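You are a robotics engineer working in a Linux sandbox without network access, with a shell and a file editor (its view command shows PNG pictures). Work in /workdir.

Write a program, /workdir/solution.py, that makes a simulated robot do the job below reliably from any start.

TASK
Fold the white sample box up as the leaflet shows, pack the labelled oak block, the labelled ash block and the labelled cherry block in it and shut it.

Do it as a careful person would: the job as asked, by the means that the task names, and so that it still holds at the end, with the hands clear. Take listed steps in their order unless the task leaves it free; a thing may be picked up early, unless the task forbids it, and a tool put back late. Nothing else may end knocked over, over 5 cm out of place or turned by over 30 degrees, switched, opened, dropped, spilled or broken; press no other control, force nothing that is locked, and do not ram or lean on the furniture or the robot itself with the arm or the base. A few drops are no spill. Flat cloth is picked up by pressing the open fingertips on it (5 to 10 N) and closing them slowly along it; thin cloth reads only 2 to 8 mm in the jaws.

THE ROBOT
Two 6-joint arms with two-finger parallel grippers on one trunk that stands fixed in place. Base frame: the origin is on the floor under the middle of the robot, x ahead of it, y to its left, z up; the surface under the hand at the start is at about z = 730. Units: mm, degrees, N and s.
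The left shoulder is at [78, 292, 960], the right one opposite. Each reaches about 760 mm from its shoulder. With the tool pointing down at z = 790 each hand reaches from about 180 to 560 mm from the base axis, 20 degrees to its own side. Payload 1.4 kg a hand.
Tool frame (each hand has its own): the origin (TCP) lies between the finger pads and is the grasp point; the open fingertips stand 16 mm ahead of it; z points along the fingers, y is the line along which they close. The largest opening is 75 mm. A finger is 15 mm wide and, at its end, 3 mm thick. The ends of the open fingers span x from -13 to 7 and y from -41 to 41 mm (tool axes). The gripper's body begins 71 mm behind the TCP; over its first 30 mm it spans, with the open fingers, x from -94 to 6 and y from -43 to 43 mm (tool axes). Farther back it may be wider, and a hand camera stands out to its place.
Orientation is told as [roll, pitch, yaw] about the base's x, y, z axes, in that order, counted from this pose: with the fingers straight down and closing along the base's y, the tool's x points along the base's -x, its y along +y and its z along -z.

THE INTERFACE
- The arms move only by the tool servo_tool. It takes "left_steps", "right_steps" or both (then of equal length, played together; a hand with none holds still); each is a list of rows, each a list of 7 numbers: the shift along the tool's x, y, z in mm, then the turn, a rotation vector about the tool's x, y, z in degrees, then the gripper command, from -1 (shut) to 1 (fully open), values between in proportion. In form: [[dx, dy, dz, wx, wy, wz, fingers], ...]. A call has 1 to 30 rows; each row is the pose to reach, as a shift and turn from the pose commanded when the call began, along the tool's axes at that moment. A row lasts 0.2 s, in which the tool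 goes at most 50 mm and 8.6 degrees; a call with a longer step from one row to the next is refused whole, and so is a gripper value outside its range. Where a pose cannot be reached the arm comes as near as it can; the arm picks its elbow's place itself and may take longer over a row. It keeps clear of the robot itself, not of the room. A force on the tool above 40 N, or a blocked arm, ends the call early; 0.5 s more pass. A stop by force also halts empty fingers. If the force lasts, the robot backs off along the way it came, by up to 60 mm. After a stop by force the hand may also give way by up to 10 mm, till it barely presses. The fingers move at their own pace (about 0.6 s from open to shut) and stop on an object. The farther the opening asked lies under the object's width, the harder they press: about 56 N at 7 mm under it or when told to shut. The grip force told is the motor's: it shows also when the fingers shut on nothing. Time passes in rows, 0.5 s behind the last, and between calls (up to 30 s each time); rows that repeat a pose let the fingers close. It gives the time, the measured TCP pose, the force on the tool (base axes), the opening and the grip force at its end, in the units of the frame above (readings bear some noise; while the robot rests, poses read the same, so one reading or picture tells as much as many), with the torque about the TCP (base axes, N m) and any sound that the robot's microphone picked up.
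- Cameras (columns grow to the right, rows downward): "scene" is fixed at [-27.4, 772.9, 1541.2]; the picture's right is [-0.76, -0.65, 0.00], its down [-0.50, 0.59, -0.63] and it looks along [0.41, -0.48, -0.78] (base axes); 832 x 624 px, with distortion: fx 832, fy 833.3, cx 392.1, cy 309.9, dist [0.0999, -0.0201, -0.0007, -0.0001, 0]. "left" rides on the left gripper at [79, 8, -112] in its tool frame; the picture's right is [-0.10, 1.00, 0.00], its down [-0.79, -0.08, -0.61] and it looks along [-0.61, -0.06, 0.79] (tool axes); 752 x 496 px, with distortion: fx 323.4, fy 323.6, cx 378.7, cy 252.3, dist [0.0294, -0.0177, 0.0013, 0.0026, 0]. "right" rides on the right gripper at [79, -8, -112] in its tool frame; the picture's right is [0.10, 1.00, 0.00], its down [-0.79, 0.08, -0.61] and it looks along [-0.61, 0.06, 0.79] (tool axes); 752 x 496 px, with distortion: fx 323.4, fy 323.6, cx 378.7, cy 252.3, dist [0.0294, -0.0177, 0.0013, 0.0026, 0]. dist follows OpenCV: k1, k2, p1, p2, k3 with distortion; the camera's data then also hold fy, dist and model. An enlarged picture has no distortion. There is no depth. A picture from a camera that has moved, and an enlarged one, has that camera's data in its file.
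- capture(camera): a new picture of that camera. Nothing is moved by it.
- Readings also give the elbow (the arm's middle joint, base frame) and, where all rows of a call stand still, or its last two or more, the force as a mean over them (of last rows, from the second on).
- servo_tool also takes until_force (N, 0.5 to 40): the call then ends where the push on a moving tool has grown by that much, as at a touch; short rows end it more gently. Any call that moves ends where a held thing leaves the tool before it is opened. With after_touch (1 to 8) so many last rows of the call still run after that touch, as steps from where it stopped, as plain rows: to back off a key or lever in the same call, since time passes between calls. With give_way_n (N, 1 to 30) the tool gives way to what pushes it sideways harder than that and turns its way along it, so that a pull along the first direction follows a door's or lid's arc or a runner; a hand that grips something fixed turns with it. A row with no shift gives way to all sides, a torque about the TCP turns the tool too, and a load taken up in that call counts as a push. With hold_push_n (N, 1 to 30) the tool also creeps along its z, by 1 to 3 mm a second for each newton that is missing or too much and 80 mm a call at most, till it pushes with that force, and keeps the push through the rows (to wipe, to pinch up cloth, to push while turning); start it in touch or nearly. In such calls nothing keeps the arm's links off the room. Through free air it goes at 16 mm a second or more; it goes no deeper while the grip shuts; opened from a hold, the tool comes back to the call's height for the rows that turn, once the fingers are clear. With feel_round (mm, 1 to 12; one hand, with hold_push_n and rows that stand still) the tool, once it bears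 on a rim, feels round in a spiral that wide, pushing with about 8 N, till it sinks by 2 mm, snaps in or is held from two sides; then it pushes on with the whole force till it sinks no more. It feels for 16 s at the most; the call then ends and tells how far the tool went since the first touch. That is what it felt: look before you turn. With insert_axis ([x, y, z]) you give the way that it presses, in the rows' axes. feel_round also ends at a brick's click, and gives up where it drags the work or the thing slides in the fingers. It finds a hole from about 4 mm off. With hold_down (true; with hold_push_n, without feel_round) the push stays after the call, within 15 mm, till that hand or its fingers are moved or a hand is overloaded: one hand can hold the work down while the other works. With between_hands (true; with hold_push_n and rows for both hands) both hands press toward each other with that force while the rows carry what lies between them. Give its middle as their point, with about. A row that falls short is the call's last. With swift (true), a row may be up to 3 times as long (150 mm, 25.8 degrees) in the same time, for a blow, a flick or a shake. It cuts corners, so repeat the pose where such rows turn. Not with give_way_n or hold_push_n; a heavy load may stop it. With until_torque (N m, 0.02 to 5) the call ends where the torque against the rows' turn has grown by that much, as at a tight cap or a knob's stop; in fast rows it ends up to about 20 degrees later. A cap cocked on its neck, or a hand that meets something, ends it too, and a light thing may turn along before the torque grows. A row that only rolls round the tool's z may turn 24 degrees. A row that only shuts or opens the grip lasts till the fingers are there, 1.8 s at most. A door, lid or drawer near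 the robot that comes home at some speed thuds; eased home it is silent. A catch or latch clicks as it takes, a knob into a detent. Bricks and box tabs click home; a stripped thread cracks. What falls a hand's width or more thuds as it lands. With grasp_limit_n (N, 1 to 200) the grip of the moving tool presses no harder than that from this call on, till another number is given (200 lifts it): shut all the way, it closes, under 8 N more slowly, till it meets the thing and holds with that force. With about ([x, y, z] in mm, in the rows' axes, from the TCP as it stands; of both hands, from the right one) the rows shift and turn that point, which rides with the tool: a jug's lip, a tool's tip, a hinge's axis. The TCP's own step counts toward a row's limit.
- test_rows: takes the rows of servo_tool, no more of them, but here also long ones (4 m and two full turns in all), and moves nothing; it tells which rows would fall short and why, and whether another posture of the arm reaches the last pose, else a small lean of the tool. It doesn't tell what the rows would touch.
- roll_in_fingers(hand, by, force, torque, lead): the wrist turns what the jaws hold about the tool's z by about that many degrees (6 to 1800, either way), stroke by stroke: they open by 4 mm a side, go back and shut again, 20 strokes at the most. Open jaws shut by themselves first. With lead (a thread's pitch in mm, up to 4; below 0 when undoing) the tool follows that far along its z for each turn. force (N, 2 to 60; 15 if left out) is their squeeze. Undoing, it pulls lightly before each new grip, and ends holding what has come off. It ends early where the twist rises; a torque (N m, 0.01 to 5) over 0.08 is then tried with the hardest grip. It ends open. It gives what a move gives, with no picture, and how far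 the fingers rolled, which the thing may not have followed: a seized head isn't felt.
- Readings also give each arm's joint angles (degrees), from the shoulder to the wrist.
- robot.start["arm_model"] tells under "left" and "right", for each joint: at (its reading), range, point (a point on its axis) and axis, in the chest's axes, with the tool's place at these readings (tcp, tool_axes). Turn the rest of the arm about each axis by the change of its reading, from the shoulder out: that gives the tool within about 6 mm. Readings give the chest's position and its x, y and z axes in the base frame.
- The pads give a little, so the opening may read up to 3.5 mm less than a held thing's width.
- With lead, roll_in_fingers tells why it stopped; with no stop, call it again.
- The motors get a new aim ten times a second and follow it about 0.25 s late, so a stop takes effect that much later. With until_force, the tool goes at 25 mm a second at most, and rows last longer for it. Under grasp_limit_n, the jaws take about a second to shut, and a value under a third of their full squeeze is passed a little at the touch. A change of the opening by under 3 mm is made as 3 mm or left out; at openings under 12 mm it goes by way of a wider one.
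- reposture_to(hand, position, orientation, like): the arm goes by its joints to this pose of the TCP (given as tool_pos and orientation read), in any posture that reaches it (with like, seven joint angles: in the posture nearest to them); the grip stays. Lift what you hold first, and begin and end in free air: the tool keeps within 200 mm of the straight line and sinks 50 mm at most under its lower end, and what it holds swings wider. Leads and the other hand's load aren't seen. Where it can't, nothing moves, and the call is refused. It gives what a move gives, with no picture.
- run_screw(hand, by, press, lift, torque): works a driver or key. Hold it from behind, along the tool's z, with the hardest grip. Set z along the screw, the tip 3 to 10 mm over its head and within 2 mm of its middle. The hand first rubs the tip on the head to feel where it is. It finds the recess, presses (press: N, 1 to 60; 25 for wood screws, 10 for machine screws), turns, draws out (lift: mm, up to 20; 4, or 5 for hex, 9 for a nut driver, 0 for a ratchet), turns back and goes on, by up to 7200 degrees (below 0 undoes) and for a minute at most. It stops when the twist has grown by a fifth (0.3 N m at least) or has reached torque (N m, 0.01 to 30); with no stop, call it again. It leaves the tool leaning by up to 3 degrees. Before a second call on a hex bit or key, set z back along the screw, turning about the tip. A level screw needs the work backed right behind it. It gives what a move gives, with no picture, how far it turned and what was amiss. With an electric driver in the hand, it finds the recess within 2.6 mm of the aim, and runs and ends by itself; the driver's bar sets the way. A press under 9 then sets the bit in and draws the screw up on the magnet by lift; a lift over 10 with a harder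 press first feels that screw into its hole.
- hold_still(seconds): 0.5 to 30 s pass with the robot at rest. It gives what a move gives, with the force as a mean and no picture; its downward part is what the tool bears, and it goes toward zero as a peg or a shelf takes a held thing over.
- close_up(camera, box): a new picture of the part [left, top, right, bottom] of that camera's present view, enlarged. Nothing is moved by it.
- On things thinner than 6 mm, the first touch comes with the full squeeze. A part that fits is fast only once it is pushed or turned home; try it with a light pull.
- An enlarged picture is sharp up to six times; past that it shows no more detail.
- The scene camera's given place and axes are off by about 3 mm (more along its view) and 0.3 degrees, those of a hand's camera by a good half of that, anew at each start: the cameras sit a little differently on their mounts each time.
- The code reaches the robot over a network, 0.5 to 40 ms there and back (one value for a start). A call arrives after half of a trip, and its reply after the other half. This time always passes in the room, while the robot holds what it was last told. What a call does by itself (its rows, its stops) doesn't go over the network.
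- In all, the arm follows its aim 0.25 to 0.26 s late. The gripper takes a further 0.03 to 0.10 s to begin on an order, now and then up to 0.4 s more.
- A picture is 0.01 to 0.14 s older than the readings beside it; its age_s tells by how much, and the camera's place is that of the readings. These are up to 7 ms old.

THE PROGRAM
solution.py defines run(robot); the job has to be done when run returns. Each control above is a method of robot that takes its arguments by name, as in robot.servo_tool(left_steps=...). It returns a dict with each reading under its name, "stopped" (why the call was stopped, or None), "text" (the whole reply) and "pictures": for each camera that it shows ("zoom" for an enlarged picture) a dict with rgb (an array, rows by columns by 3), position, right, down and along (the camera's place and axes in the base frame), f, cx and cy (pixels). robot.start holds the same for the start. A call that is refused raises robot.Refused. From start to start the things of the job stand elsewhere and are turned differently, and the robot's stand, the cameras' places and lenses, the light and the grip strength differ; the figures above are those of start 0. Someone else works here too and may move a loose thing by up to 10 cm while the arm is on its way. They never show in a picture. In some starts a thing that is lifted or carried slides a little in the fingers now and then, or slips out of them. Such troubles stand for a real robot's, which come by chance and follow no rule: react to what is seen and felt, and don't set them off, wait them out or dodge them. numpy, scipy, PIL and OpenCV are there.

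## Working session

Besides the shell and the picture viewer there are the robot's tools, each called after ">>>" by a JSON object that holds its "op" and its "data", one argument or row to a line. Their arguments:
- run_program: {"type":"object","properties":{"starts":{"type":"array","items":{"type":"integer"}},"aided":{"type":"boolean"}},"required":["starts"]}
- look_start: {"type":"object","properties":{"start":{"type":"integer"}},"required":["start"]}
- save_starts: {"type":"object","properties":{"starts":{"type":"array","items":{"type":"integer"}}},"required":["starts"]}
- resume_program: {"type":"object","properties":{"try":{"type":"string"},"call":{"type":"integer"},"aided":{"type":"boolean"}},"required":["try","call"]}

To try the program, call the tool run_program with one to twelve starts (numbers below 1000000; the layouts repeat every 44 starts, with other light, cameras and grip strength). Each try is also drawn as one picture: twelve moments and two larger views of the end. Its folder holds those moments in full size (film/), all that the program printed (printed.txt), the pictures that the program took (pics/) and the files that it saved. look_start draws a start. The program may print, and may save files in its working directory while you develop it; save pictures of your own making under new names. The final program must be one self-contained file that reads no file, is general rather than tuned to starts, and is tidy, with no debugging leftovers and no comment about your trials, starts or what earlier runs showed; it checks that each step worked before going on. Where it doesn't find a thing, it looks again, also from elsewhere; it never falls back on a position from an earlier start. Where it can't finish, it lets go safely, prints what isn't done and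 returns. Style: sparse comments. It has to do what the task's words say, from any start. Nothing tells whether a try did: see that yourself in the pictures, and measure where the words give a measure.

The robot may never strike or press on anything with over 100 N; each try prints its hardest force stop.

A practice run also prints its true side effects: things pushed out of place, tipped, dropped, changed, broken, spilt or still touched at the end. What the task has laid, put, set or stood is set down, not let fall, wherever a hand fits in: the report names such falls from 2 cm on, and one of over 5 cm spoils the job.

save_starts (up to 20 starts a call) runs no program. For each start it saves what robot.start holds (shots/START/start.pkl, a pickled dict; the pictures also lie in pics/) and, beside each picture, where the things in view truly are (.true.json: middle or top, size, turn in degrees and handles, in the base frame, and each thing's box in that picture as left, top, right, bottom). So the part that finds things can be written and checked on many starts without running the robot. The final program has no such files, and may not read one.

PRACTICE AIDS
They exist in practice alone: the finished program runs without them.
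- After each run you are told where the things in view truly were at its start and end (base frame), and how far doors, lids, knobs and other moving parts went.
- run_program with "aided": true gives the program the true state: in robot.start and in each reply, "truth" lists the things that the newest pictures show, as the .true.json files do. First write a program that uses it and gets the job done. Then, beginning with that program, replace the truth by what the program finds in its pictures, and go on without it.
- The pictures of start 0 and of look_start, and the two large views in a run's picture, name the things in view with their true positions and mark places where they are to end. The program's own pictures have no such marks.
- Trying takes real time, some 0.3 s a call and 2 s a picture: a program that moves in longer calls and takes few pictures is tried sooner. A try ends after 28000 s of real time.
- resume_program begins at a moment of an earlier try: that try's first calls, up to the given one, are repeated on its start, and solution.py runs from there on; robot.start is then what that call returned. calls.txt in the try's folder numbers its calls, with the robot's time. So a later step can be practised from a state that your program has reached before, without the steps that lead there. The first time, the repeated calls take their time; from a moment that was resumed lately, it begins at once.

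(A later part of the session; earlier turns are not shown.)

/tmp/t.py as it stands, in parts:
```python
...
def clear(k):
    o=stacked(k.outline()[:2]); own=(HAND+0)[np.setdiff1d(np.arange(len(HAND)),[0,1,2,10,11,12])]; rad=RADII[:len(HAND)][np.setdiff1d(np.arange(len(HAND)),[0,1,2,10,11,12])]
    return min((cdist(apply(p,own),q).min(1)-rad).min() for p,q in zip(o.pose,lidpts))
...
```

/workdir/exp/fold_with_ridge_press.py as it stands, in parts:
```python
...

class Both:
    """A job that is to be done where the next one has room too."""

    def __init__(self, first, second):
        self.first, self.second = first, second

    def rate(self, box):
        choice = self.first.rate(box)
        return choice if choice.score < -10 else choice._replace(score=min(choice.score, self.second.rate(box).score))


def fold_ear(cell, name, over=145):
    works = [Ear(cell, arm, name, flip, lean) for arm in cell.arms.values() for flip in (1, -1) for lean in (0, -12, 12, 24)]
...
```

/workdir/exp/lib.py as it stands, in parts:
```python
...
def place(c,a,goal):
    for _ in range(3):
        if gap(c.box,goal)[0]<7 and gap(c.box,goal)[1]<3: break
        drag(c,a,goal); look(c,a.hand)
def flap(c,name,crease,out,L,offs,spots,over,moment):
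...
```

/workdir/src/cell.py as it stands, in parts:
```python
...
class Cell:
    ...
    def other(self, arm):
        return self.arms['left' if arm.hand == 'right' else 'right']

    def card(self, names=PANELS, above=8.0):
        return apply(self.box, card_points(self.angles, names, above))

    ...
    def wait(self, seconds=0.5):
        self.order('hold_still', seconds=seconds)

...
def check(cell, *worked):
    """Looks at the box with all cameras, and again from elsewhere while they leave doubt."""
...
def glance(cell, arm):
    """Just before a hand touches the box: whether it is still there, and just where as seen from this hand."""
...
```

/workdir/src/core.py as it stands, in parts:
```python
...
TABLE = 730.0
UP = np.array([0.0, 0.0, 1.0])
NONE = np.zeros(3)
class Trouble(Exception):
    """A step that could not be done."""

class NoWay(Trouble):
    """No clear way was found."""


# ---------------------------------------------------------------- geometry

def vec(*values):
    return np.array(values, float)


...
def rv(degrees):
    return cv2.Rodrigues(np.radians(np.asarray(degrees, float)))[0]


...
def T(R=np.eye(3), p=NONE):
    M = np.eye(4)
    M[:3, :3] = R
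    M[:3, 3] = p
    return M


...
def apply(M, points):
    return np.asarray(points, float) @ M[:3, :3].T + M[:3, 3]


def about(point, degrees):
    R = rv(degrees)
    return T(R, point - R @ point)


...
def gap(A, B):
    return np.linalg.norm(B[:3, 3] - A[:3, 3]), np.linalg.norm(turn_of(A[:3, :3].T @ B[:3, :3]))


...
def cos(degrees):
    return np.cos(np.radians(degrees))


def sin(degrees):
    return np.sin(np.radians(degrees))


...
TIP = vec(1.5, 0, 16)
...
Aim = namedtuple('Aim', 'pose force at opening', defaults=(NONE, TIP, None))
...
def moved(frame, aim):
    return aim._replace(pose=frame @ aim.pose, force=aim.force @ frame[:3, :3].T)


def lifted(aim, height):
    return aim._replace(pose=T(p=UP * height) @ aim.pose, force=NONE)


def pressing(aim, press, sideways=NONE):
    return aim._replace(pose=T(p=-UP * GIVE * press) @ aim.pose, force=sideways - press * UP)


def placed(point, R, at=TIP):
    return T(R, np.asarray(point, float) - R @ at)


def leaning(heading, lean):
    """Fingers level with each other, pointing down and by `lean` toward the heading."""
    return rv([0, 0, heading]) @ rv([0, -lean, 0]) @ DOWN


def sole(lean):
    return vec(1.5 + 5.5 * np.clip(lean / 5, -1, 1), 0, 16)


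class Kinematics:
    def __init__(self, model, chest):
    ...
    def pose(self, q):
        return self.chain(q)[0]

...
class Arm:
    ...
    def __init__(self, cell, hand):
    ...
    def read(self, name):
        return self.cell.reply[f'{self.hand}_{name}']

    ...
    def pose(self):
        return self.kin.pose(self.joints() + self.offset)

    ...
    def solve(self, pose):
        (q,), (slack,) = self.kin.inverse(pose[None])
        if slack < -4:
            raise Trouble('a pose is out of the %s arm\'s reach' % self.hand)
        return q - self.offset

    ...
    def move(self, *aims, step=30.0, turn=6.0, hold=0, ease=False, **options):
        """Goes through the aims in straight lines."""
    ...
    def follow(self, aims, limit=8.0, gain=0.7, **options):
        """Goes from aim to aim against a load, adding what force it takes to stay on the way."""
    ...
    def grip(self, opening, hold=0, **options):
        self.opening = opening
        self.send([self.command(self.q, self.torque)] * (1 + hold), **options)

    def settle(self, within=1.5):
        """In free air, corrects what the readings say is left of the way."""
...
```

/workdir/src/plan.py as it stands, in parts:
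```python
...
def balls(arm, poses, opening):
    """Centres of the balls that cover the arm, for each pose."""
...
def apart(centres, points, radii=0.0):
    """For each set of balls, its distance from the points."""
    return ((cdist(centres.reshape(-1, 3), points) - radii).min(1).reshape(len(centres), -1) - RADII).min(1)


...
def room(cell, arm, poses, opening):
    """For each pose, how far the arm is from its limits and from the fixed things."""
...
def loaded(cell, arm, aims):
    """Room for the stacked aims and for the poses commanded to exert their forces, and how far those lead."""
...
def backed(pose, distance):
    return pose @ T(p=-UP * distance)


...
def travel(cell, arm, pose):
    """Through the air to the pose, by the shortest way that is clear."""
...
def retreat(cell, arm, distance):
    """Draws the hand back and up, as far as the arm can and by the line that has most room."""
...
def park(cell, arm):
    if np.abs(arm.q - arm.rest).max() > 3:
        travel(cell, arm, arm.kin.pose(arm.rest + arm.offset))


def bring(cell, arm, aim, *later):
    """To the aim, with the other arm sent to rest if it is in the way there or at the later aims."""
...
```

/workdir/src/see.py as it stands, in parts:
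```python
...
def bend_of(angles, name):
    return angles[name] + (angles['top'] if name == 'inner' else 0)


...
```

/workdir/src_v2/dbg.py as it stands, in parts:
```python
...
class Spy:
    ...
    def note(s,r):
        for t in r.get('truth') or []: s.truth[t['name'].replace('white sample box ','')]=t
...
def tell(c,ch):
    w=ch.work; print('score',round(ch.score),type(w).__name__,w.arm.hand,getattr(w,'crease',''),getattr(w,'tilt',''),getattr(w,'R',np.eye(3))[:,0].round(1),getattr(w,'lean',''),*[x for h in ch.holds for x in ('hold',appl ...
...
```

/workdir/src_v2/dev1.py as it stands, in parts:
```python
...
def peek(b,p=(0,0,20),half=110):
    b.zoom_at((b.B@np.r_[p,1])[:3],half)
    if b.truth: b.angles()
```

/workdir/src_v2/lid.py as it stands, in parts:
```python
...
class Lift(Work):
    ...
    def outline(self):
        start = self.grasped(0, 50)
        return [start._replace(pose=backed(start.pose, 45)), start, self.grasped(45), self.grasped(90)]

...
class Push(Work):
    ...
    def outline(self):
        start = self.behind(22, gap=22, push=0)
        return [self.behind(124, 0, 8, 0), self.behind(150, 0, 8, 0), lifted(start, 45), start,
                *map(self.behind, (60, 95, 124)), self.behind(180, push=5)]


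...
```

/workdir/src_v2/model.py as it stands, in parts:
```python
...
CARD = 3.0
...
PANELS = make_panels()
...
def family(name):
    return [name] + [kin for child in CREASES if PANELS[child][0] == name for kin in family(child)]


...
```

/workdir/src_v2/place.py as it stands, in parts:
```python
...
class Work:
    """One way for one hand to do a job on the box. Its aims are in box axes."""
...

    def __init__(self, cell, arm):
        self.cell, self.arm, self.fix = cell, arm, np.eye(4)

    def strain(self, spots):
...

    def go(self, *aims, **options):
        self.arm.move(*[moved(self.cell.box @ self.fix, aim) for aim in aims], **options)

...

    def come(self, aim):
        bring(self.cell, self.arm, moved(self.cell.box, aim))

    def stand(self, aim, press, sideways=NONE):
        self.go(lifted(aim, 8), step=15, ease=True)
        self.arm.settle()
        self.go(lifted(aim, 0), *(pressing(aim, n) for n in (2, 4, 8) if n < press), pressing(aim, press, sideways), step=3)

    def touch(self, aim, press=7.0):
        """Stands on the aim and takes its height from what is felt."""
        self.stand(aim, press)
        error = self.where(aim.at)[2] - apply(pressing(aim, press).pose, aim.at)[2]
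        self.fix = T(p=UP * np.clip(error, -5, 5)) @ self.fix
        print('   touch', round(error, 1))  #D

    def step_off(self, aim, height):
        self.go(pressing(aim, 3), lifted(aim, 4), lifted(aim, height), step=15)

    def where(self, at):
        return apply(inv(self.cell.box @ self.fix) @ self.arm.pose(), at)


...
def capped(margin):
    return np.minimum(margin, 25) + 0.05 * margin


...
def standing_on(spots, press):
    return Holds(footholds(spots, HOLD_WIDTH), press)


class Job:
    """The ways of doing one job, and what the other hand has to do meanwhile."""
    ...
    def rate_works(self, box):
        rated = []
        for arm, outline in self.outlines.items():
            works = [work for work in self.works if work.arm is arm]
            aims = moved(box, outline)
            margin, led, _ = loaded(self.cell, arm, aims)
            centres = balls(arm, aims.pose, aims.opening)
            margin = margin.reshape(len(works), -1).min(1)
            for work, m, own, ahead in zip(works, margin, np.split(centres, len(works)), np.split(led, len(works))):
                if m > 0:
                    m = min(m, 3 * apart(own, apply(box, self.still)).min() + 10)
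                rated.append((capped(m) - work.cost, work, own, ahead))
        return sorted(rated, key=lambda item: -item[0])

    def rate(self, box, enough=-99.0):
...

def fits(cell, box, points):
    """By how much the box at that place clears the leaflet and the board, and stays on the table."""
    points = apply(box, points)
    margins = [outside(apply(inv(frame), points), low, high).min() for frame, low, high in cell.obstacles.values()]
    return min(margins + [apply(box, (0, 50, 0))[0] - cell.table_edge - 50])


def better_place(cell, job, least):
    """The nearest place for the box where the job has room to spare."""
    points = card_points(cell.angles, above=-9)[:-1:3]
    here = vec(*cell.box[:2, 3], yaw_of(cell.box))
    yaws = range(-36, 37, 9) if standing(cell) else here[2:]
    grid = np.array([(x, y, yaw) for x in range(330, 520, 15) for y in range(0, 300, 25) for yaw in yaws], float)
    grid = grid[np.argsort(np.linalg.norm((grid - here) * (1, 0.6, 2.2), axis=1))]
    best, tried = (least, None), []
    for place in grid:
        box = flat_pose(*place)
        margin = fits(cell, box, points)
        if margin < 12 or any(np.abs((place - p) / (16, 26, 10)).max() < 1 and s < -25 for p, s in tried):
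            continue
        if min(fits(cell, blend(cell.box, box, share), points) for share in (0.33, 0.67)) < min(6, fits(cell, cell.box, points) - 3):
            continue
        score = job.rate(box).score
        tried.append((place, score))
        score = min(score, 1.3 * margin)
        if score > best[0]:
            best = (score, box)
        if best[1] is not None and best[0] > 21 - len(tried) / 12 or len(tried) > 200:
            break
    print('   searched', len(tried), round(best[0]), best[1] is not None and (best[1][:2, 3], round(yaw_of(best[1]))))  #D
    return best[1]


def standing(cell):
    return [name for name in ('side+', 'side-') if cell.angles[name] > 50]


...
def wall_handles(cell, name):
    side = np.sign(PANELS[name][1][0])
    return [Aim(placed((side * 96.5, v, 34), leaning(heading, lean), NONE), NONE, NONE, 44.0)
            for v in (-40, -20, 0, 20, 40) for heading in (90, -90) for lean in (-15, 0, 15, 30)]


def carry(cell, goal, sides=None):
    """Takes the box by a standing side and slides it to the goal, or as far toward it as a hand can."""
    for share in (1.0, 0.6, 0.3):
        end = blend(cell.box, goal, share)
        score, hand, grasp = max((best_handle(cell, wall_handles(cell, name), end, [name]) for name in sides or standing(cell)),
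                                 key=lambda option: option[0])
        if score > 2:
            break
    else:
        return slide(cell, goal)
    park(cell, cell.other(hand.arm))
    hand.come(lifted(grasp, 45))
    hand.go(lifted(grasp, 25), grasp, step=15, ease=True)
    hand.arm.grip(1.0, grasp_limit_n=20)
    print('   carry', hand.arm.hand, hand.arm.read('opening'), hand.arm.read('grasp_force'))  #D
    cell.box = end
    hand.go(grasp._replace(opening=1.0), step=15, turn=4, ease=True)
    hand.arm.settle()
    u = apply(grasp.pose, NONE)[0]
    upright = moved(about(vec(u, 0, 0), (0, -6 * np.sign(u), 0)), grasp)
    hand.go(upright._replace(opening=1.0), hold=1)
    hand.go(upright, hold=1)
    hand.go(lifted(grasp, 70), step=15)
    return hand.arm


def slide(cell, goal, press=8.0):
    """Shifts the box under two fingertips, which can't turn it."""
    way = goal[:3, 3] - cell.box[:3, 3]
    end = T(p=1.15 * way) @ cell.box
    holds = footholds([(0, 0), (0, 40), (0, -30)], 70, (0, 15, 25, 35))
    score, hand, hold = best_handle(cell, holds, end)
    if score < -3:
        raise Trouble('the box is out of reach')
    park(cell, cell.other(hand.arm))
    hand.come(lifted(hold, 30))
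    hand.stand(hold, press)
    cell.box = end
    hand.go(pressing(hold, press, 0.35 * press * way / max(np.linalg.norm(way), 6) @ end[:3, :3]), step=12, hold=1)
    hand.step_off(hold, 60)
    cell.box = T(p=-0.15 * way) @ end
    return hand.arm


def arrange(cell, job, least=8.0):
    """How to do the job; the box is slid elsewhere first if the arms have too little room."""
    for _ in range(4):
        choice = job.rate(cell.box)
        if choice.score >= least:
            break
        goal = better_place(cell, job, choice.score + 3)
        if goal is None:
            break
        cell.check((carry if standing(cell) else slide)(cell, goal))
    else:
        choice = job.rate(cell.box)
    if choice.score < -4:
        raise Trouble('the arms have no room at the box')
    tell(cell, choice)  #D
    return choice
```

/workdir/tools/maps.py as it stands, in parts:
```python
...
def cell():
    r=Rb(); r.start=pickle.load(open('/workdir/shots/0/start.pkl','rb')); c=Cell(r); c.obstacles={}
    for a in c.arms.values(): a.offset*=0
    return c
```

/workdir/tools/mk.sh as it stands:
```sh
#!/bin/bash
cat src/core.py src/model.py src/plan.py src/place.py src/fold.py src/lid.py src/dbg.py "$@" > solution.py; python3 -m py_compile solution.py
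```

```bash
cd /workdir && python3 - <<'E'
def sub(f,a,b):
    s=open(f).read(); assert s.count(a)==1,(f,a,s.count(a)); open(f,'w').write(s.replace(a,b))
P='src/place.py'
sub(P,"""    def __init__(self, cell, arm):
        self.cell, self.arm, self.fix = cell, arm, np.eye(4)
""","""    def __init__(self, cell, arm, *manner):
        self.cell, self.arm, self.fix, self.key = cell, arm, np.eye(4), (type(self), arm, *manner)
""")
sub(P,"""    def come(self, aim):
        bring(self.cell, self.arm, moved(self.cell.box, aim))
""","""    def come(self, *aims, look=True):
        bring(self.cell, self.arm, *[moved(self.cell.box, aim) for aim in aims or self.outline()])
        if look:
            glance(self.cell, self.arm)
""")
sub(P,"print('   touch', round(error, 1))  #D","note('   touch', round(error, 1))  #D")
sub(P,"""            margin, led, _ = loaded(self.cell, arm, aims)
            centres = balls(arm, aims.pose, aims.opening)
            margin = margin.reshape(len(works), -1).min(1)
""","""            margin, led, lead = loaded(self.cell, arm, aims)
            centres = balls(arm, aims.pose, aims.opening)
            margin = np.minimum(margin, (125 - lead) / 2).reshape(len(works), -1).min(1)
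""")
sub(P,"rated.append((capped(m) - work.cost, work, own, ahead))","rated.append((capped(m) - work.cost - 3 * self.cell.failures[work.key], work, own, ahead))")
sub(P,"print('   searched'","note('   searched'")
sub(P,"""    return [Aim(placed((side * 96.5, v, 34), leaning(heading, lean), NONE), NONE, NONE, 44.0)""",
"""    height, opening = (42, 30.0) if cell.locked else (34, 44.0)
    return [Aim(placed((side * 96.5, v, height), leaning(heading, lean), NONE), NONE, NONE, opening)""")
sub(P,"""    park(cell, cell.other(hand.arm))
    hand.come(lifted(grasp, 45))
    hand.go(lifted(grasp, 25), grasp, step=15, ease=True)
    hand.arm.grip(1.0, grasp_limit_n=20)
    print('   carry', hand.arm.hand, hand.arm.read('opening'), hand.arm.read('grasp_force'))  #D
    cell.box = end
""","""    if gap(cell.box, end)[0] > 1:
        park(cell, cell.other(hand.arm))
    hand.come(lifted(grasp, 45), grasp)
    hand.go(lifted(grasp, 25), grasp, step=15, ease=True)
    hand.arm.grip(1.0, grasp_limit_n=20)
    note('   carry', hand.arm.hand, round(score), hand.arm.read('opening'), hand.arm.read('grasp_force'))  #D
    cell.box = cell.box if end is None else end
""".replace("cell.box if end is None else end","end"))
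sub(P,"""    hand.go(lifted(grasp, 70), step=15)
    return hand.arm
""","""    hand.go(lifted(grasp, 70), step=15)
""")
sub(P,"""    cell.box = T(p=-0.15 * way) @ end
    return hand.arm
""","""    cell.box = T(p=-0.15 * way) @ end
""")
s=open(P).read(); i=s.index('def arrange(')
s=s[:i]+'''def let_go(cell):
    for arm in cell.arms.values():
        arm.brace, arm.laden = None, False
    for arm in sorted(cell.arms.values(), key=lambda arm: np.linalg.norm(arm.force)):
        if apply(arm.pose(), TIP)[2] < TABLE + 60 or apart(balls(arm, arm.pose()[None], arm.opening), cell.card()) < 5:
            with suppress(Trouble):
                arm.move(Aim(arm.pose()))
            with suppress(Trouble):
                arm.grip(min(arm.read('opening') + 16, 75), hold=1, grasp_limit_n=200)
            with suppress(Trouble):
                retreat(cell, arm, 70)


def attempt(cell, action, *worked):
    """Lets go if the action goes wrong, and looks at what has come of it."""
    try:
        action()
    except NoRoom:
        raise
    except Trouble as trouble:
        note('TROUBLE', trouble); peek(cell)  #D
        let_go(cell)
    check(cell, *worked)


def arrange(cell, job, least=8.0):
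    """How to do the job; the box is slid elsewhere first if the arms have too little room."""
    for _ in range(5):
        choice = job.rate(cell.box)
        goal = None if choice.score >= least else better_place(cell, job, choice.score + 3)
        if goal is None:
            break
        attempt(cell, lambda: (carry if standing(cell) else slide)(cell, goal), *standing(cell))
        least -= 1.5
    else:
        choice = job.rate(cell.box)
    if choice.score < -4 - 3 * sum(cell.failures.values()):
        raise NoRoom('the arms have no room at the box')
    cell.chosen = choice.work.key
    tell(cell, choice)  #D
    return choice
'''
open(P,'w').write(s)
sub('src/core.py','''class NoWay(Trouble):
    """No clear way was found."""
''','''class NoWay(Trouble):
    """No clear way was found."""


class NoRoom(Trouble):
    """The arms can't do a job wherever the box stands."""
''')
E
```

```text
(no output)
```

```bash
cd /workdir && python3 - <<'E'
def sub(f,a,b):
    s=open(f).read(); assert s.count(a)==1,(f,a,s.count(a)); open(f,'w').write(s.replace(a,b))
sub('src/core.py','''

class NoRoom(Trouble):
    """The arms can't do a job wherever the box stands."""
''','')
P='src/place.py'
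sub(P,'''    """Lets go if the action goes wrong, and looks at what has come of it."""
    try:
        action()
    except NoRoom:
        raise
    except Trouble as trouble:
        note('TROUBLE', trouble); peek(cell)  #D
        let_go(cell)
    check(cell, *worked)
''','''    """Whether the action ran through; lets go if not, and looks at what has come of it."""
    try:
        action()
        through = True
    except Trouble as trouble:
        note('TROUBLE', trouble); peek(cell)  #D
        let_go(cell)
        through = False
    check(cell, *worked)
    return through
''')
sub(P,"raise NoRoom(","raise Trouble(")
open(P,'a').write('''

def perform(cell, job, worked, least=4.0):
    checkpoint(cell)  #D
    _, work, holds = arrange(cell, job, least)
    return attempt(cell, lambda: work.perform(*holds), *worked)
''')
sub(P,'''    def go(self, *aims, **options):''','''    def perform(self, hold=None):
        """Runs the work; with a hold, the other hand presses the box down meanwhile."""
        cell, holder = self.cell, Work(self.cell, self.cell.other(self.arm))
        self.come(look=hold is None)
        if hold is None:
            return self.run()
        holder.arm.opening = hold.opening
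        travel(cell, holder.arm, cell.box @ lifted(hold, 25).pose)
        glance(cell, self.arm)
        holder.stand(hold, -hold.force[2])
        self.arm.brace = holder.arm, moved(cell.box, pressing(hold, -hold.force[2]))
        self.run()
        self.arm.brace = None
        holder.step_off(hold, 30)

    def go(self, *aims, **options):''')
sub(P,'''def fits(cell''','''class Both:
    """A job that is to be done where the next one has room too."""

    def __init__(self, first, second):
        self.first, self.second = first, second

    def rate(self, box):
        choice = self.first.rate(box)
        return choice if choice.score < -10 else choice._replace(score=min(choice.score, self.second.rate(box).score))


def fits(cell''')
E
cat > src/fold.py <<'E'

# ---------------------------------------------------------------- folding

# name: the crease's middle, the way out, the flap's width, and how far along the crease a hand may work
FLAPS = {'side+': ((96.5, 0), (1, 0), 47.0, 60), 'side-': ((-96.5, 0), (-1, 0), 47.0, 60),
         'wing+': ((92.2, 230), (1, 0), 39.5, 30), 'wing-': ((-92.2, 230), (-1, 0), 39.5, 30),
         'tuck': ((0, 297.2), (0, 1), 39.1, 50),
         'front': ((0, -86.5), (0, -1), 99.5, 15), 'inner': ((0, -141.4), (0, -1), 44.6, 15)}


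class Flap(Work):
    """Jaws across a crease whose flap lies on the table, the outer pad on the flap."""

    def __init__(self, cell, arm, name, shift, flip, lean, tilt):
        super().__init__(cell, arm, shift, flip, lean, tilt)
        crease, out, self.length, _ = FLAPS[name]
        self.name, self.out, self.lean, self.tilt = name, vec(*out, 0), lean, tilt
        self.axis = np.cross(UP, self.out)
        self.crease = vec(*crease, 0) + shift * self.axis
        self.R = leaning(np.degrees(np.arctan2(out[1], out[0])) + 90 * flip, lean)
        self.outer = np.sign(self.out @ self.R[:, 1])
        self.cost = abs(lean) / 3 + abs(shift) / 25

    @classmethod
    def ways(cls, cell, name, leans=(0,), tilts=(0,)):
        span = FLAPS[name][3]
        return [cls(cell, arm, name, shift, flip, lean, tilt) for arm in cell.arms.values()
                for shift in np.linspace(-span, span, 5 if span > 30 else 3) for flip in (1, -1) for lean in leans for tilt in tilts]

    def aim(self, reach, height, tilt, width, push=0.0, lift=0.0, finger=1):
        """The outer (or inner) fingertip `reach` beyond the crease, the tool leaning outward by `tilt`."""
        at = sole(self.lean) + vec(0, finger * self.outer * width / 2, 0)
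        pose = placed(self.crease + self.out * reach + UP * height, rv(self.axis * tilt) @ self.R, at)
        return Aim(pose, UP * lift - self.out * push, at, width)

    def tip(self, finger=1):
        p = self.where(sole(self.lean) + vec(0, finger * self.outer * self.arm.read('opening') / 2, 0)) - self.crease
        return p @ self.out, p[2]

    def off_line(self, spots):
        return np.abs((spots - self.crease) @ self.axis)


class Pinch(Flap):
    """Squeezes the flap's edge against the inner finger's foothold and tips it up, so that it stays ajar."""
    PRESS, SQUEEZE, WIDTH, WIDEST, ANGLE, SHARE = 19.0, 13.0, 66.0, 75.0, 25.0, 0.85

    def straddle(self, inset, tilt, width, press=0.0, share=1.0, opening=None):
        """The inner finger stands `inset` behind the crease and bears that share of the press."""
        aim = self.aim(-inset, CARD, -tilt, width, finger=-1)
        at = aim.at * (1, 2 * share - 1, 1)
        return pressing(aim._replace(at=at, opening=width if opening is None else opening), press)

    def flat(self, inset, width, press, opening=None):
        return self.straddle(inset, self.level - np.degrees(CARD / width), width, press, self.SHARE, opening)

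    def land(self, inset):
        """Sets one fingertip on the card and the other on the table, and feels how level the jaws are."""
        wide = self.WIDTH + 8
        self.touch(self.straddle(inset, -np.degrees(CARD / wide), wide, share=0.5), 12)
        self.level = np.degrees((self.tip()[1] - self.tip(-1)[1] + CARD) / wide)
        self.go(self.flat(inset, wide, self.PRESS))
        told(self, 'level %.1f' % self.level)  #D

    def outline(self):
        inset, wide = self.WIDTH - self.length, self.WIDTH + 8
        return [lifted(self.straddle(inset, 0, wide), 45), self.straddle(inset, -3, wide, self.PRESS),
                self.straddle(inset, 20, self.WIDTH - 5, self.PRESS)]

    def run(self):
        L, press, inset, wide = self.length, self.PRESS, self.WIDTH - self.length, self.WIDTH + 8
        self.land(inset)
        self.go(self.flat(inset, self.WIDTH, press, 0), hold=6, grasp_limit_n=self.SQUEEZE)
        told(self, 'shut')  #D
        if self.arm.read('opening') > self.WIDEST:
            inset -= self.arm.read('opening') - self.WIDEST + 2
            self.go(self.flat(inset, self.WIDEST - 2, 7, self.WIDEST - 3), hold=4)
            self.go(self.flat(inset, self.WIDEST - 2, press, self.WIDEST - 3))
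            told(self, 'slid')  #D
        held, tilt, inset = self.arm.read('opening'), self.level, -self.tip(-1)[0]
        if held > L - 4:
            aims, back = [], max(held - L, 0)
            for rise in np.linspace(0, self.ANGLE * L / (L + back), 10):
                width = back * cos(rise) + np.sqrt(min(L, held) ** 2 - (back * sin(rise)) ** 2)
                tilt = self.level + rise - np.degrees(CARD / held)
                aims.append(self.straddle(inset, tilt, width, press, min(1, self.SHARE + rise / 20), 0))
            self.go(*aims, hold=8)
            told(self, 'top', True)  #D
        self.go(self.straddle(inset + 1, tilt, wide, 6), lifted(self.straddle(inset + 1, tilt, wide), 6),
                lifted(self.straddle(inset - 4, 0, wide), 30))


class FrontPinch(Pinch):
    """The inner finger has to stand on the narrow wall top, or two creases share the bend and both spring back."""
    WIDTH, WIDEST, ANGLE = 54.0, 49.0, 28.0


class Curl(Pinch):
    """Pinches so lightly that the inner finger keeps its foothold, and tips the flap up further at each stroke."""
    PRESS = 21.0

    def run(self):
        L, ajar, wide = self.length, max(0, self.cell.angles[self.name]), self.WIDTH + 8
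        inset, first = min(self.WIDTH - L * cos(ajar), 42), ajar < 3.5
        self.land(inset)
        self.go(self.flat(inset, self.WIDTH, self.PRESS, 0), hold=9, grasp_limit_n=8 if first else 4.5)
        told(self, 'shut')  #D
        held, foot, aims = self.arm.read('opening'), -self.tip(-1)[0], []

        def edge(angle):
            return vec(held + L * (cos(angle) - cos(ajar)) + 1.5 * (sin(angle) - sin(ajar)), L * sin(angle) - 1.5)
        bite = edge(ajar)[1] + CARD
        for angle in np.arange(ajar + 4, 100, 4):
            reach, height = edge(angle)
            tilt = np.degrees(np.arctan2(height, reach) - np.arcsin(min(1, bite / np.hypot(reach, height))))
            width = reach * cos(tilt) + height * sin(tilt)
            aim = self.straddle(foot, self.level + tilt, width, self.PRESS, min(1, self.SHARE + (angle - ajar) / 20), foot * cos(20) + 5)
            aims.append(aim._replace(force=aim.force - 3 * self.out * min(1, (tilt + 3) / 15)))
            if tilt > (10 if first else 20):
                break
        if held > foot + 8:
            self.go(*aims, hold=14 if ajar < 27 else 24)
            told(self, 'top', True)  #D
            self.go(self.straddle(foot + 1, tilt, self.arm.read('opening') + 10, 8), self.straddle(foot + 1, tilt / 2, wide - 6, 5))
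        self.go(self.straddle(foot + 1, 0, wide, 3), lifted(self.straddle(foot + 1, 0, wide), 6), lifted(self.straddle(foot - 8, 0, wide), 55))


class Hook(Flap):
    """Hooks a flap that stands ajar and bends it far enough for it to spring back upright."""
    MOMENT = 195.0  # N mm that a crease takes

    def behind(self, angle, moment=0.0):
        r = self.length - 16
        return self.aim(r * cos(angle) + 1.5 * sin(angle), 1.5 + r * sin(angle) - 1.5 * cos(angle), 5, 30,
                        moment / r * sin(angle), moment / r * cos(angle))

    def strain(self, spots):
        ajar = self.cell.angles[self.name] > 40
        return (22 - self.tilt) / 4 + self.off_line(spots) / 25 + np.maximum(self.off_line(spots) - 40, 0) / (30 if ajar else 6)

    def edge(self, angle, below, push=0.0, gap=0.0):
        L = self.length
        return self.aim(L * cos(angle) + below * sin(self.tilt) + gap, L * sin(angle) - below, self.tilt, 60, push)

    def outline(self):
        return [lifted(self.edge(0, 0, gap=9), 55), self.edge(0, 0, gap=9), self.behind(90, 200), self.behind(140, 300)]

    def run(self):
        L, push, moment, ajar = self.length, 9 - self.tilt / 9, self.MOMENT, self.cell.angles[self.name]
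        over, last = (172, 260) if self.name == 'tuck' else (146, 310)
        if ajar > 68 and self.name != 'tuck':
            over, last = 156, 400

        def bending(angle):
            return self.behind(angle, moment * np.clip((angle - ajar) / (ajar + 15), 0, 1))
        if ajar < 40:
            below = min(L * sin(ajar), 8)
            press = 3.0 * (below < 8)
            (self.touch if press else self.stand)(self.edge(ajar, below, gap=9), 2 * press)
            self.go(pressing(self.edge(ajar, below, 0), press, -2 * self.out), step=4)
            angles = ajar + np.linspace(0, 1, 8) ** 1.5 * (55 - ajar)
            aims = [self.edge(a, below + 0.1 * (a - ajar), min(push, 1.2 * moment / L / sin(a))) for a in angles]
            aims[0] = aims[0]._replace(force=aims[0].force - press * UP)
        else:
            self.stand(self.edge(ajar, 18, gap=12), 0)
            aims = [self.edge(ajar, 18)]
        self.go(*aims, *map(bending, np.linspace(max(70, ajar + 10), over - 15, 6)), self.behind(over, last))
        self.cell.wait(5)
        told(self, 'over', True)  #D
        self.go(*[self.behind(a, m) for a, m in zip(np.linspace(over, 80, 5)[1:], moment * vec(0.5, 0.2, 0, 0))],
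                self.aim(22, L - 16, 5, 30), self.aim(22, 75, 5, 30), step=15)


def chain(front, top, inner, back=0.0):
    """Reach and height of the front wall's top and of a point `back` from the inner wall's edge, and that wall's slope."""
    slopes = np.cumsum((front, top, inner))
    points = np.cumsum(vec(48.2, 6.7, 44.6 - back)[:, None] * np.c_[cos(slopes), sin(slopes)], 0) + (0, 1.5)
    return points[0], points[2] + 1.5 * vec(sin(slopes[2]), -cos(slopes[2])), slopes[2]


class Raise(Flap):
    """Hooks the front wall up by its far edge, grasps it as deep as the wall top and creases that."""

    def riding(self, front, top, inner, push=0.0, gap=0.0):
        _, edge, slope = chain(front, top, inner)
        tip = edge - np.interp(slope, (10, 70), (5, 9)) * vec(sin(self.tilt), cos(self.tilt))
        lift = np.clip(min(200, 12 * slope) - push * edge[1], 0, 200) / edge[0] * (push > 0)
        return self.aim(tip[0] + gap, max(tip[1], 0), self.tilt, 30, push, lift)

    def grasped(self, front, top, opening=0.0, depth=52.0):
        _, tip, slope = chain(front, top, 0, depth)
        return self.aim(*tip, 90 - slope, max(opening, 3))._replace(opening=opening)

    def strain(self, spots):
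        return self.off_line(spots) / 25

    def rest(self):
        return vec(*(max(0, self.cell.angles[name]) for name in family('front')))

    def outline(self):
        start = self.riding(*self.rest(), gap=9)
        return [lifted(start, 40), start, self.riding(22, 14, 26, 4), self.grasped(44, 18, 14), self.grasped(15, 78)]

    def run(self):
        rest = self.rest()
        start = self.riding(*rest, gap=9)
        press = 3.0 * (apply(start.pose, start.at)[2] < 2)
        (self.touch if press else self.stand)(start, 2 * press)
        self.go(pressing(self.riding(*rest), press, -2 * self.out), pressing(self.riding(*rest), press, -5.5 * self.out), step=4)
        told(self, 'edge')  #D
        way = (((0, 3, 8), 6), ((1, 6, 11), 6), ((5, 9, 16), 5.5), ((12, 12, 21), 4.5), ((22, 14, 25), 3.7), ((34, 14, 25), 3.2))
        self.go(*[self.riding(*np.maximum(rest, state), push) for state, push in way], step=8)
        told(self, 'up', True)  #D
        self.go(self.grasped(42, 26, 16, 25)._replace(force=-3 * self.out), self.grasped(44, 18, 14, 54)._replace(force=-3 * self.out),
                step=8, ease=True)
        self.arm.grip(0.0, hold=3, grasp_limit_n=50)
        told(self, 'grasp', True)  #D
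        if self.arm.read('opening') < 1.2:
            raise Trouble('the front wall is not in the jaws')
        self.go(*[self.grasped(*state) for state in np.linspace((38, 26), (15, 78), 6)], hold=8)
        told(self, 'bent', True)  #D
        self.go(self.grasped(18, 58), self.grasped(20, 42))
        loose = self.grasped(20, 42)._replace(opening=30.0)
        self.go(loose, loose, loose._replace(pose=backed(loose.pose, 70)))


class Roll(Flap):
    """The inner fingertip stands the front up and takes the inner wall over and down; then the jaws squeeze it home."""
    MOMENT = 220.0

    def behind(self, front, bend, off=0.0, load=1.0):
        top = min(0.7 * bend, 90)
        end, edge, slope = chain(front, top, bend - top)
        slope = max(slope, 95)
        bite = np.interp(slope, (100, 140, 180), (22, 14, 11))
        tip = edge - bite * vec(cos(slope), sin(slope)) + (2 * max(sin(slope), 0), 0) + off * vec(sin(slope), -cos(slope))
        if front < 90:
            push, lift = load * self.MOMENT * tip[::-1] / (tip @ tip)
        else:
            push, lift = np.linalg.solve(vec(tip, tip - end)[:, ::-1], self.MOMENT * vec(1.2, np.interp(bend, (55, 80), (0.6, 1))))
        width = max(14, end[0] - tip[0] + np.interp(slope, (110, 150), (0, 16)))
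        return self.aim(*tip, np.interp(slope, (130, 200), (self.tilt, 0)), width, push, lift, finger=-1)

    def strain(self, spots):
        return self.off_line(spots) / 12

    def rest(self):
        return self.cell.angles['front'], bend_of(self.cell.angles, 'inner')

    def squeeze(self, width, press=0.0, opening=None, tilt=0.0):
        return pressing(self.aim(1.5, 14, tilt, width), press)._replace(opening=width if opening is None else opening)

    def seat(self):
        """Under a light grip the pads slide down and drag the tabs into their slots."""
        self.go(self.squeeze(10, 0, 0), hold=6, grasp_limit_n=9)
        for press in (14, 19, 24):
            self.go(self.squeeze(10, press, 0), hold=5, step=2)
            told(self, 'down')  #D
            if self.cell.heard.count('click') > 1:
                break
        self.go(self.squeeze(10, 0, 0))

    def outline(self):
        start = self.behind(*self.rest(), 14, 0)
        return [lifted(start, 50), start, self.behind(70, 60), self.behind(90, 100), self.squeeze(40, 6)]

    def run(self):
        front, bend = self.rest()
        self.cell.heard = ''
        self.go(self.behind(front, bend, 14, 0), step=15, ease=True)
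        self.arm.settle()
        self.go(self.behind(front, bend, 0, 0), step=8)
        way = [*np.linspace((front + 8, bend + 14), (88, bend + 22), 6), *[(90, a) for a in range(66, 140, 12) if a > bend + 26]]
        self.follow(*[self.behind(*state) for state in way])
        told(self, 'rolled', True)  #D
        self.go(self.aim(-28, 22, 0, 34, 0, -8, finger=-1), self.squeeze(24, 6), self.squeeze(18, 2), step=4, grasp_limit_n=200)
        for tilt in (0, 0, -3, 3, -3, 0, -6, 4, -6, 0):
            self.go(self.squeeze(10, -2, 0, tilt), hold=6, grasp_limit_n=200)
            told(self, 'hard')  #D
            if self.arm.read('opening') < 11:
                self.seat()
            if self.cell.heard.count('click') > 1:
                break
        told(self, 'end', True)  #D
        self.go(self.squeeze(10, 0, 30), hold=2)
        retreat(self.cell, self.arm, 80)


class Ear(Work):
    """Grasps an ear from above and turns it round the end of its side wall."""
    OVER = 145.0

    def __init__(self, cell, arm, name, flip, lean):
        super().__init__(cell, arm, flip, lean)
        self.name, self.cost = name, abs(lean) / 3
        self.signs = np.sign(PANELS[name][3][0] + (0,))
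        self.R = leaning(90 * flip, lean)

    def aim(self, angle, opening):
        grasp = placed(self.signs * (96.5, 83.2 + 34, 0) + 25 * UP, self.R)
        turn = about(self.signs * (96.5, 83.2, 0), UP * angle * self.signs[0] * self.signs[1])
        return Aim(turn @ grasp, NONE, TIP, opening)

    def strain(self, spots):
        return 400 / np.linalg.norm(spots - self.signs * (96.5, 83.2, 0), axis=1)

    def outline(self):
        start = self.cell.angles[self.name]
        return [lifted(self.aim(start, 40), 45), self.aim(start, 40)] + [self.aim(a, 3) for a in (50, 100, self.OVER)]

    def run(self):
        start = self.cell.angles[self.name]
        self.go(lifted(self.aim(start, 40), 32), ease=True)
        self.arm.settle()
        self.go(self.aim(start, 40), step=12, ease=True)
        self.arm.grip(1.0, grasp_limit_n=35)
        told(self, 'grasp')  #D
        self.go(*[self.aim(a, 1.0) for a in np.linspace(start, self.OVER, 12)[1:]], hold=10, turn=8)
        told(self, 'over', True)  #D
        self.go(*[self.aim(a, 1.0) for a in np.linspace(self.OVER, 88, 5)[1:]], turn=8)
        self.go(self.aim(88, 24), self.aim(88, 24), lifted(self.aim(88, 24), 50), step=15)


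BASE_SPOTS = [(u, v) for u in (-25, 0, 25) for v in (-45, 0, 45)]
BACK_SPOTS = [(u, v) for u in (-25, 0, 25) for v in (25, 50, 65)]
EAR_SPOTS = BASE_SPOTS + [(-60, -165), (0, -165), (60, -165), (-40, 170), (40, 170)]
LATCHED = {'front': 90.0, 'top': 81.0, 'inner': 99.0, 'front ear+': 90.0, 'front ear-': 90.0, 'side+': 90.0, 'side-': 90.0}


def bend(cell, name, stroke, goal, least):
    """Works at a crease till it rests at the goal, or till some strokes have gained nothing."""
    cell.failures.clear()
    while cell.angles[name] < goal and cell.failures.total() < (5 if cell.angles[name] < least else 2):
        before = cell.angles[name]
        stroke(cell, name)
        if cell.angles[name] < before + 2:
            cell.failures[cell.chosen] += 1
    if cell.angles[name] < least:
        raise Trouble('a flap keeps springing back')


def hooking(cell, name):
    return Job(cell, Hook.ways(cell, name, (0, -10, 10), (8, 22)), family(name), [{name: a} for a in (60, 100, 150)],
               standing_on(BASE_SPOTS, 18.0))


def curl(cell, name):
    perform(cell, Job(cell, Curl.ways(cell, name), family(name)), [name])


def side_stroke(cell, name):
    if cell.angles[name] < 20 and cell.failures.total() > 1:
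        curl(cell, name)
    elif cell.angles[name] < 3.2:
        perform(cell, Both(Job(cell, Pinch.ways(cell, name), family(name)), hooking(cell, name)), [name], 8.0)
    else:
        perform(cell, hooking(cell, name), family(name))


def ear_stroke(cell, name):
    works = [Ear(cell, arm, name, flip, lean) for arm in cell.arms.values() for flip in (1, -1) for lean in (0, -12, 12, 24)]
    moving = [name, PANELS[name][0]]
    perform(cell, Job(cell, works, moving, [{name: a} for a in (0, 60, 100, 150)], standing_on(EAR_SPOTS, 12.0)), moving, 6.0)


def tuck_stroke(cell, name):
    if cell.angles[name] < 44:
        curl(cell, name)
    else:
        perform(cell, hooking(cell, name), [name])


def fold_sides(cell):
    for name in ('side+', 'side-'):
        bend(cell, name, side_stroke, 76, 68)


def fold_ears(cell):
    for name in ('back ear+', 'front ear+', 'back ear-', 'front ear-'):
        bend(cell, name, ear_stroke, 66, 55)


def square_sides(cell):
    for name in ('side+', 'side-'):
        if cell.angles[name] < 79:
            attempt(cell, lambda: carry(cell, cell.box, [name]), name)


def raise_front(cell):
    moving = family('front')
    cell.failures.clear()
    while cell.failures.total() < 6:
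        raising = Job(cell, Raise.ways(cell, 'front', (0, -10, 10), (14,)), moving, [{'front': 35, 'top': 16, 'inner': 30}],
                      standing_on(BACK_SPOTS, 14.0))
        if bend_of(cell.angles, 'inner') < 3.2 + cell.failures.total():
            perform(cell, Both(Job(cell, FrontPinch.ways(cell, 'inner'), moving), raising), ['inner'], 8.0)
            if bend_of(cell.angles, 'inner') < 3.2:
                cell.failures[cell.chosen] += 1
                continue
        if perform(cell, raising, ['front', 'inner']) and cell.angles['front'] > 8 and bend_of(cell.angles, 'inner') > 13:
            return
        cell.failures[cell.chosen] += 1
    raise Trouble('the front wall keeps springing back')


def roll_front(cell):
    cell.failures.clear()
    while cell.failures.total() < 4:
        square_sides(cell)
        perform(cell, Job(cell, Roll.ways(cell, 'front', (0, -10, 10), (0, 8)), family('front') + ['front ear+', 'front ear-'],
                          [{'front': 85, 'top': 30, 'inner': 60}], standing_on(BACK_SPOTS, 18.0)), ['front', 'inner'])
        if abs(cell.angles['front'] - 90) < 7 and ('click' in cell.heard or bend_of(cell.angles, 'inner') > 172):
            cell.angles.update(LATCHED)
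            cell.locked.update(LATCHED)
            return
        cell.failures[cell.chosen] += 1
    raise Trouble('the tabs stay out of their slots')


def fold_lid_flaps(cell):
    """The wings are left splayed: they hold the lid shut by bearing on the side walls."""
    for name in ('wing+', 'wing-'):
        bend(cell, name, curl, 48, 40)
    bend(cell, 'tuck', tuck_stroke, 93, 86)
E
python3 --version
```

```text
Python 3.13.15
```

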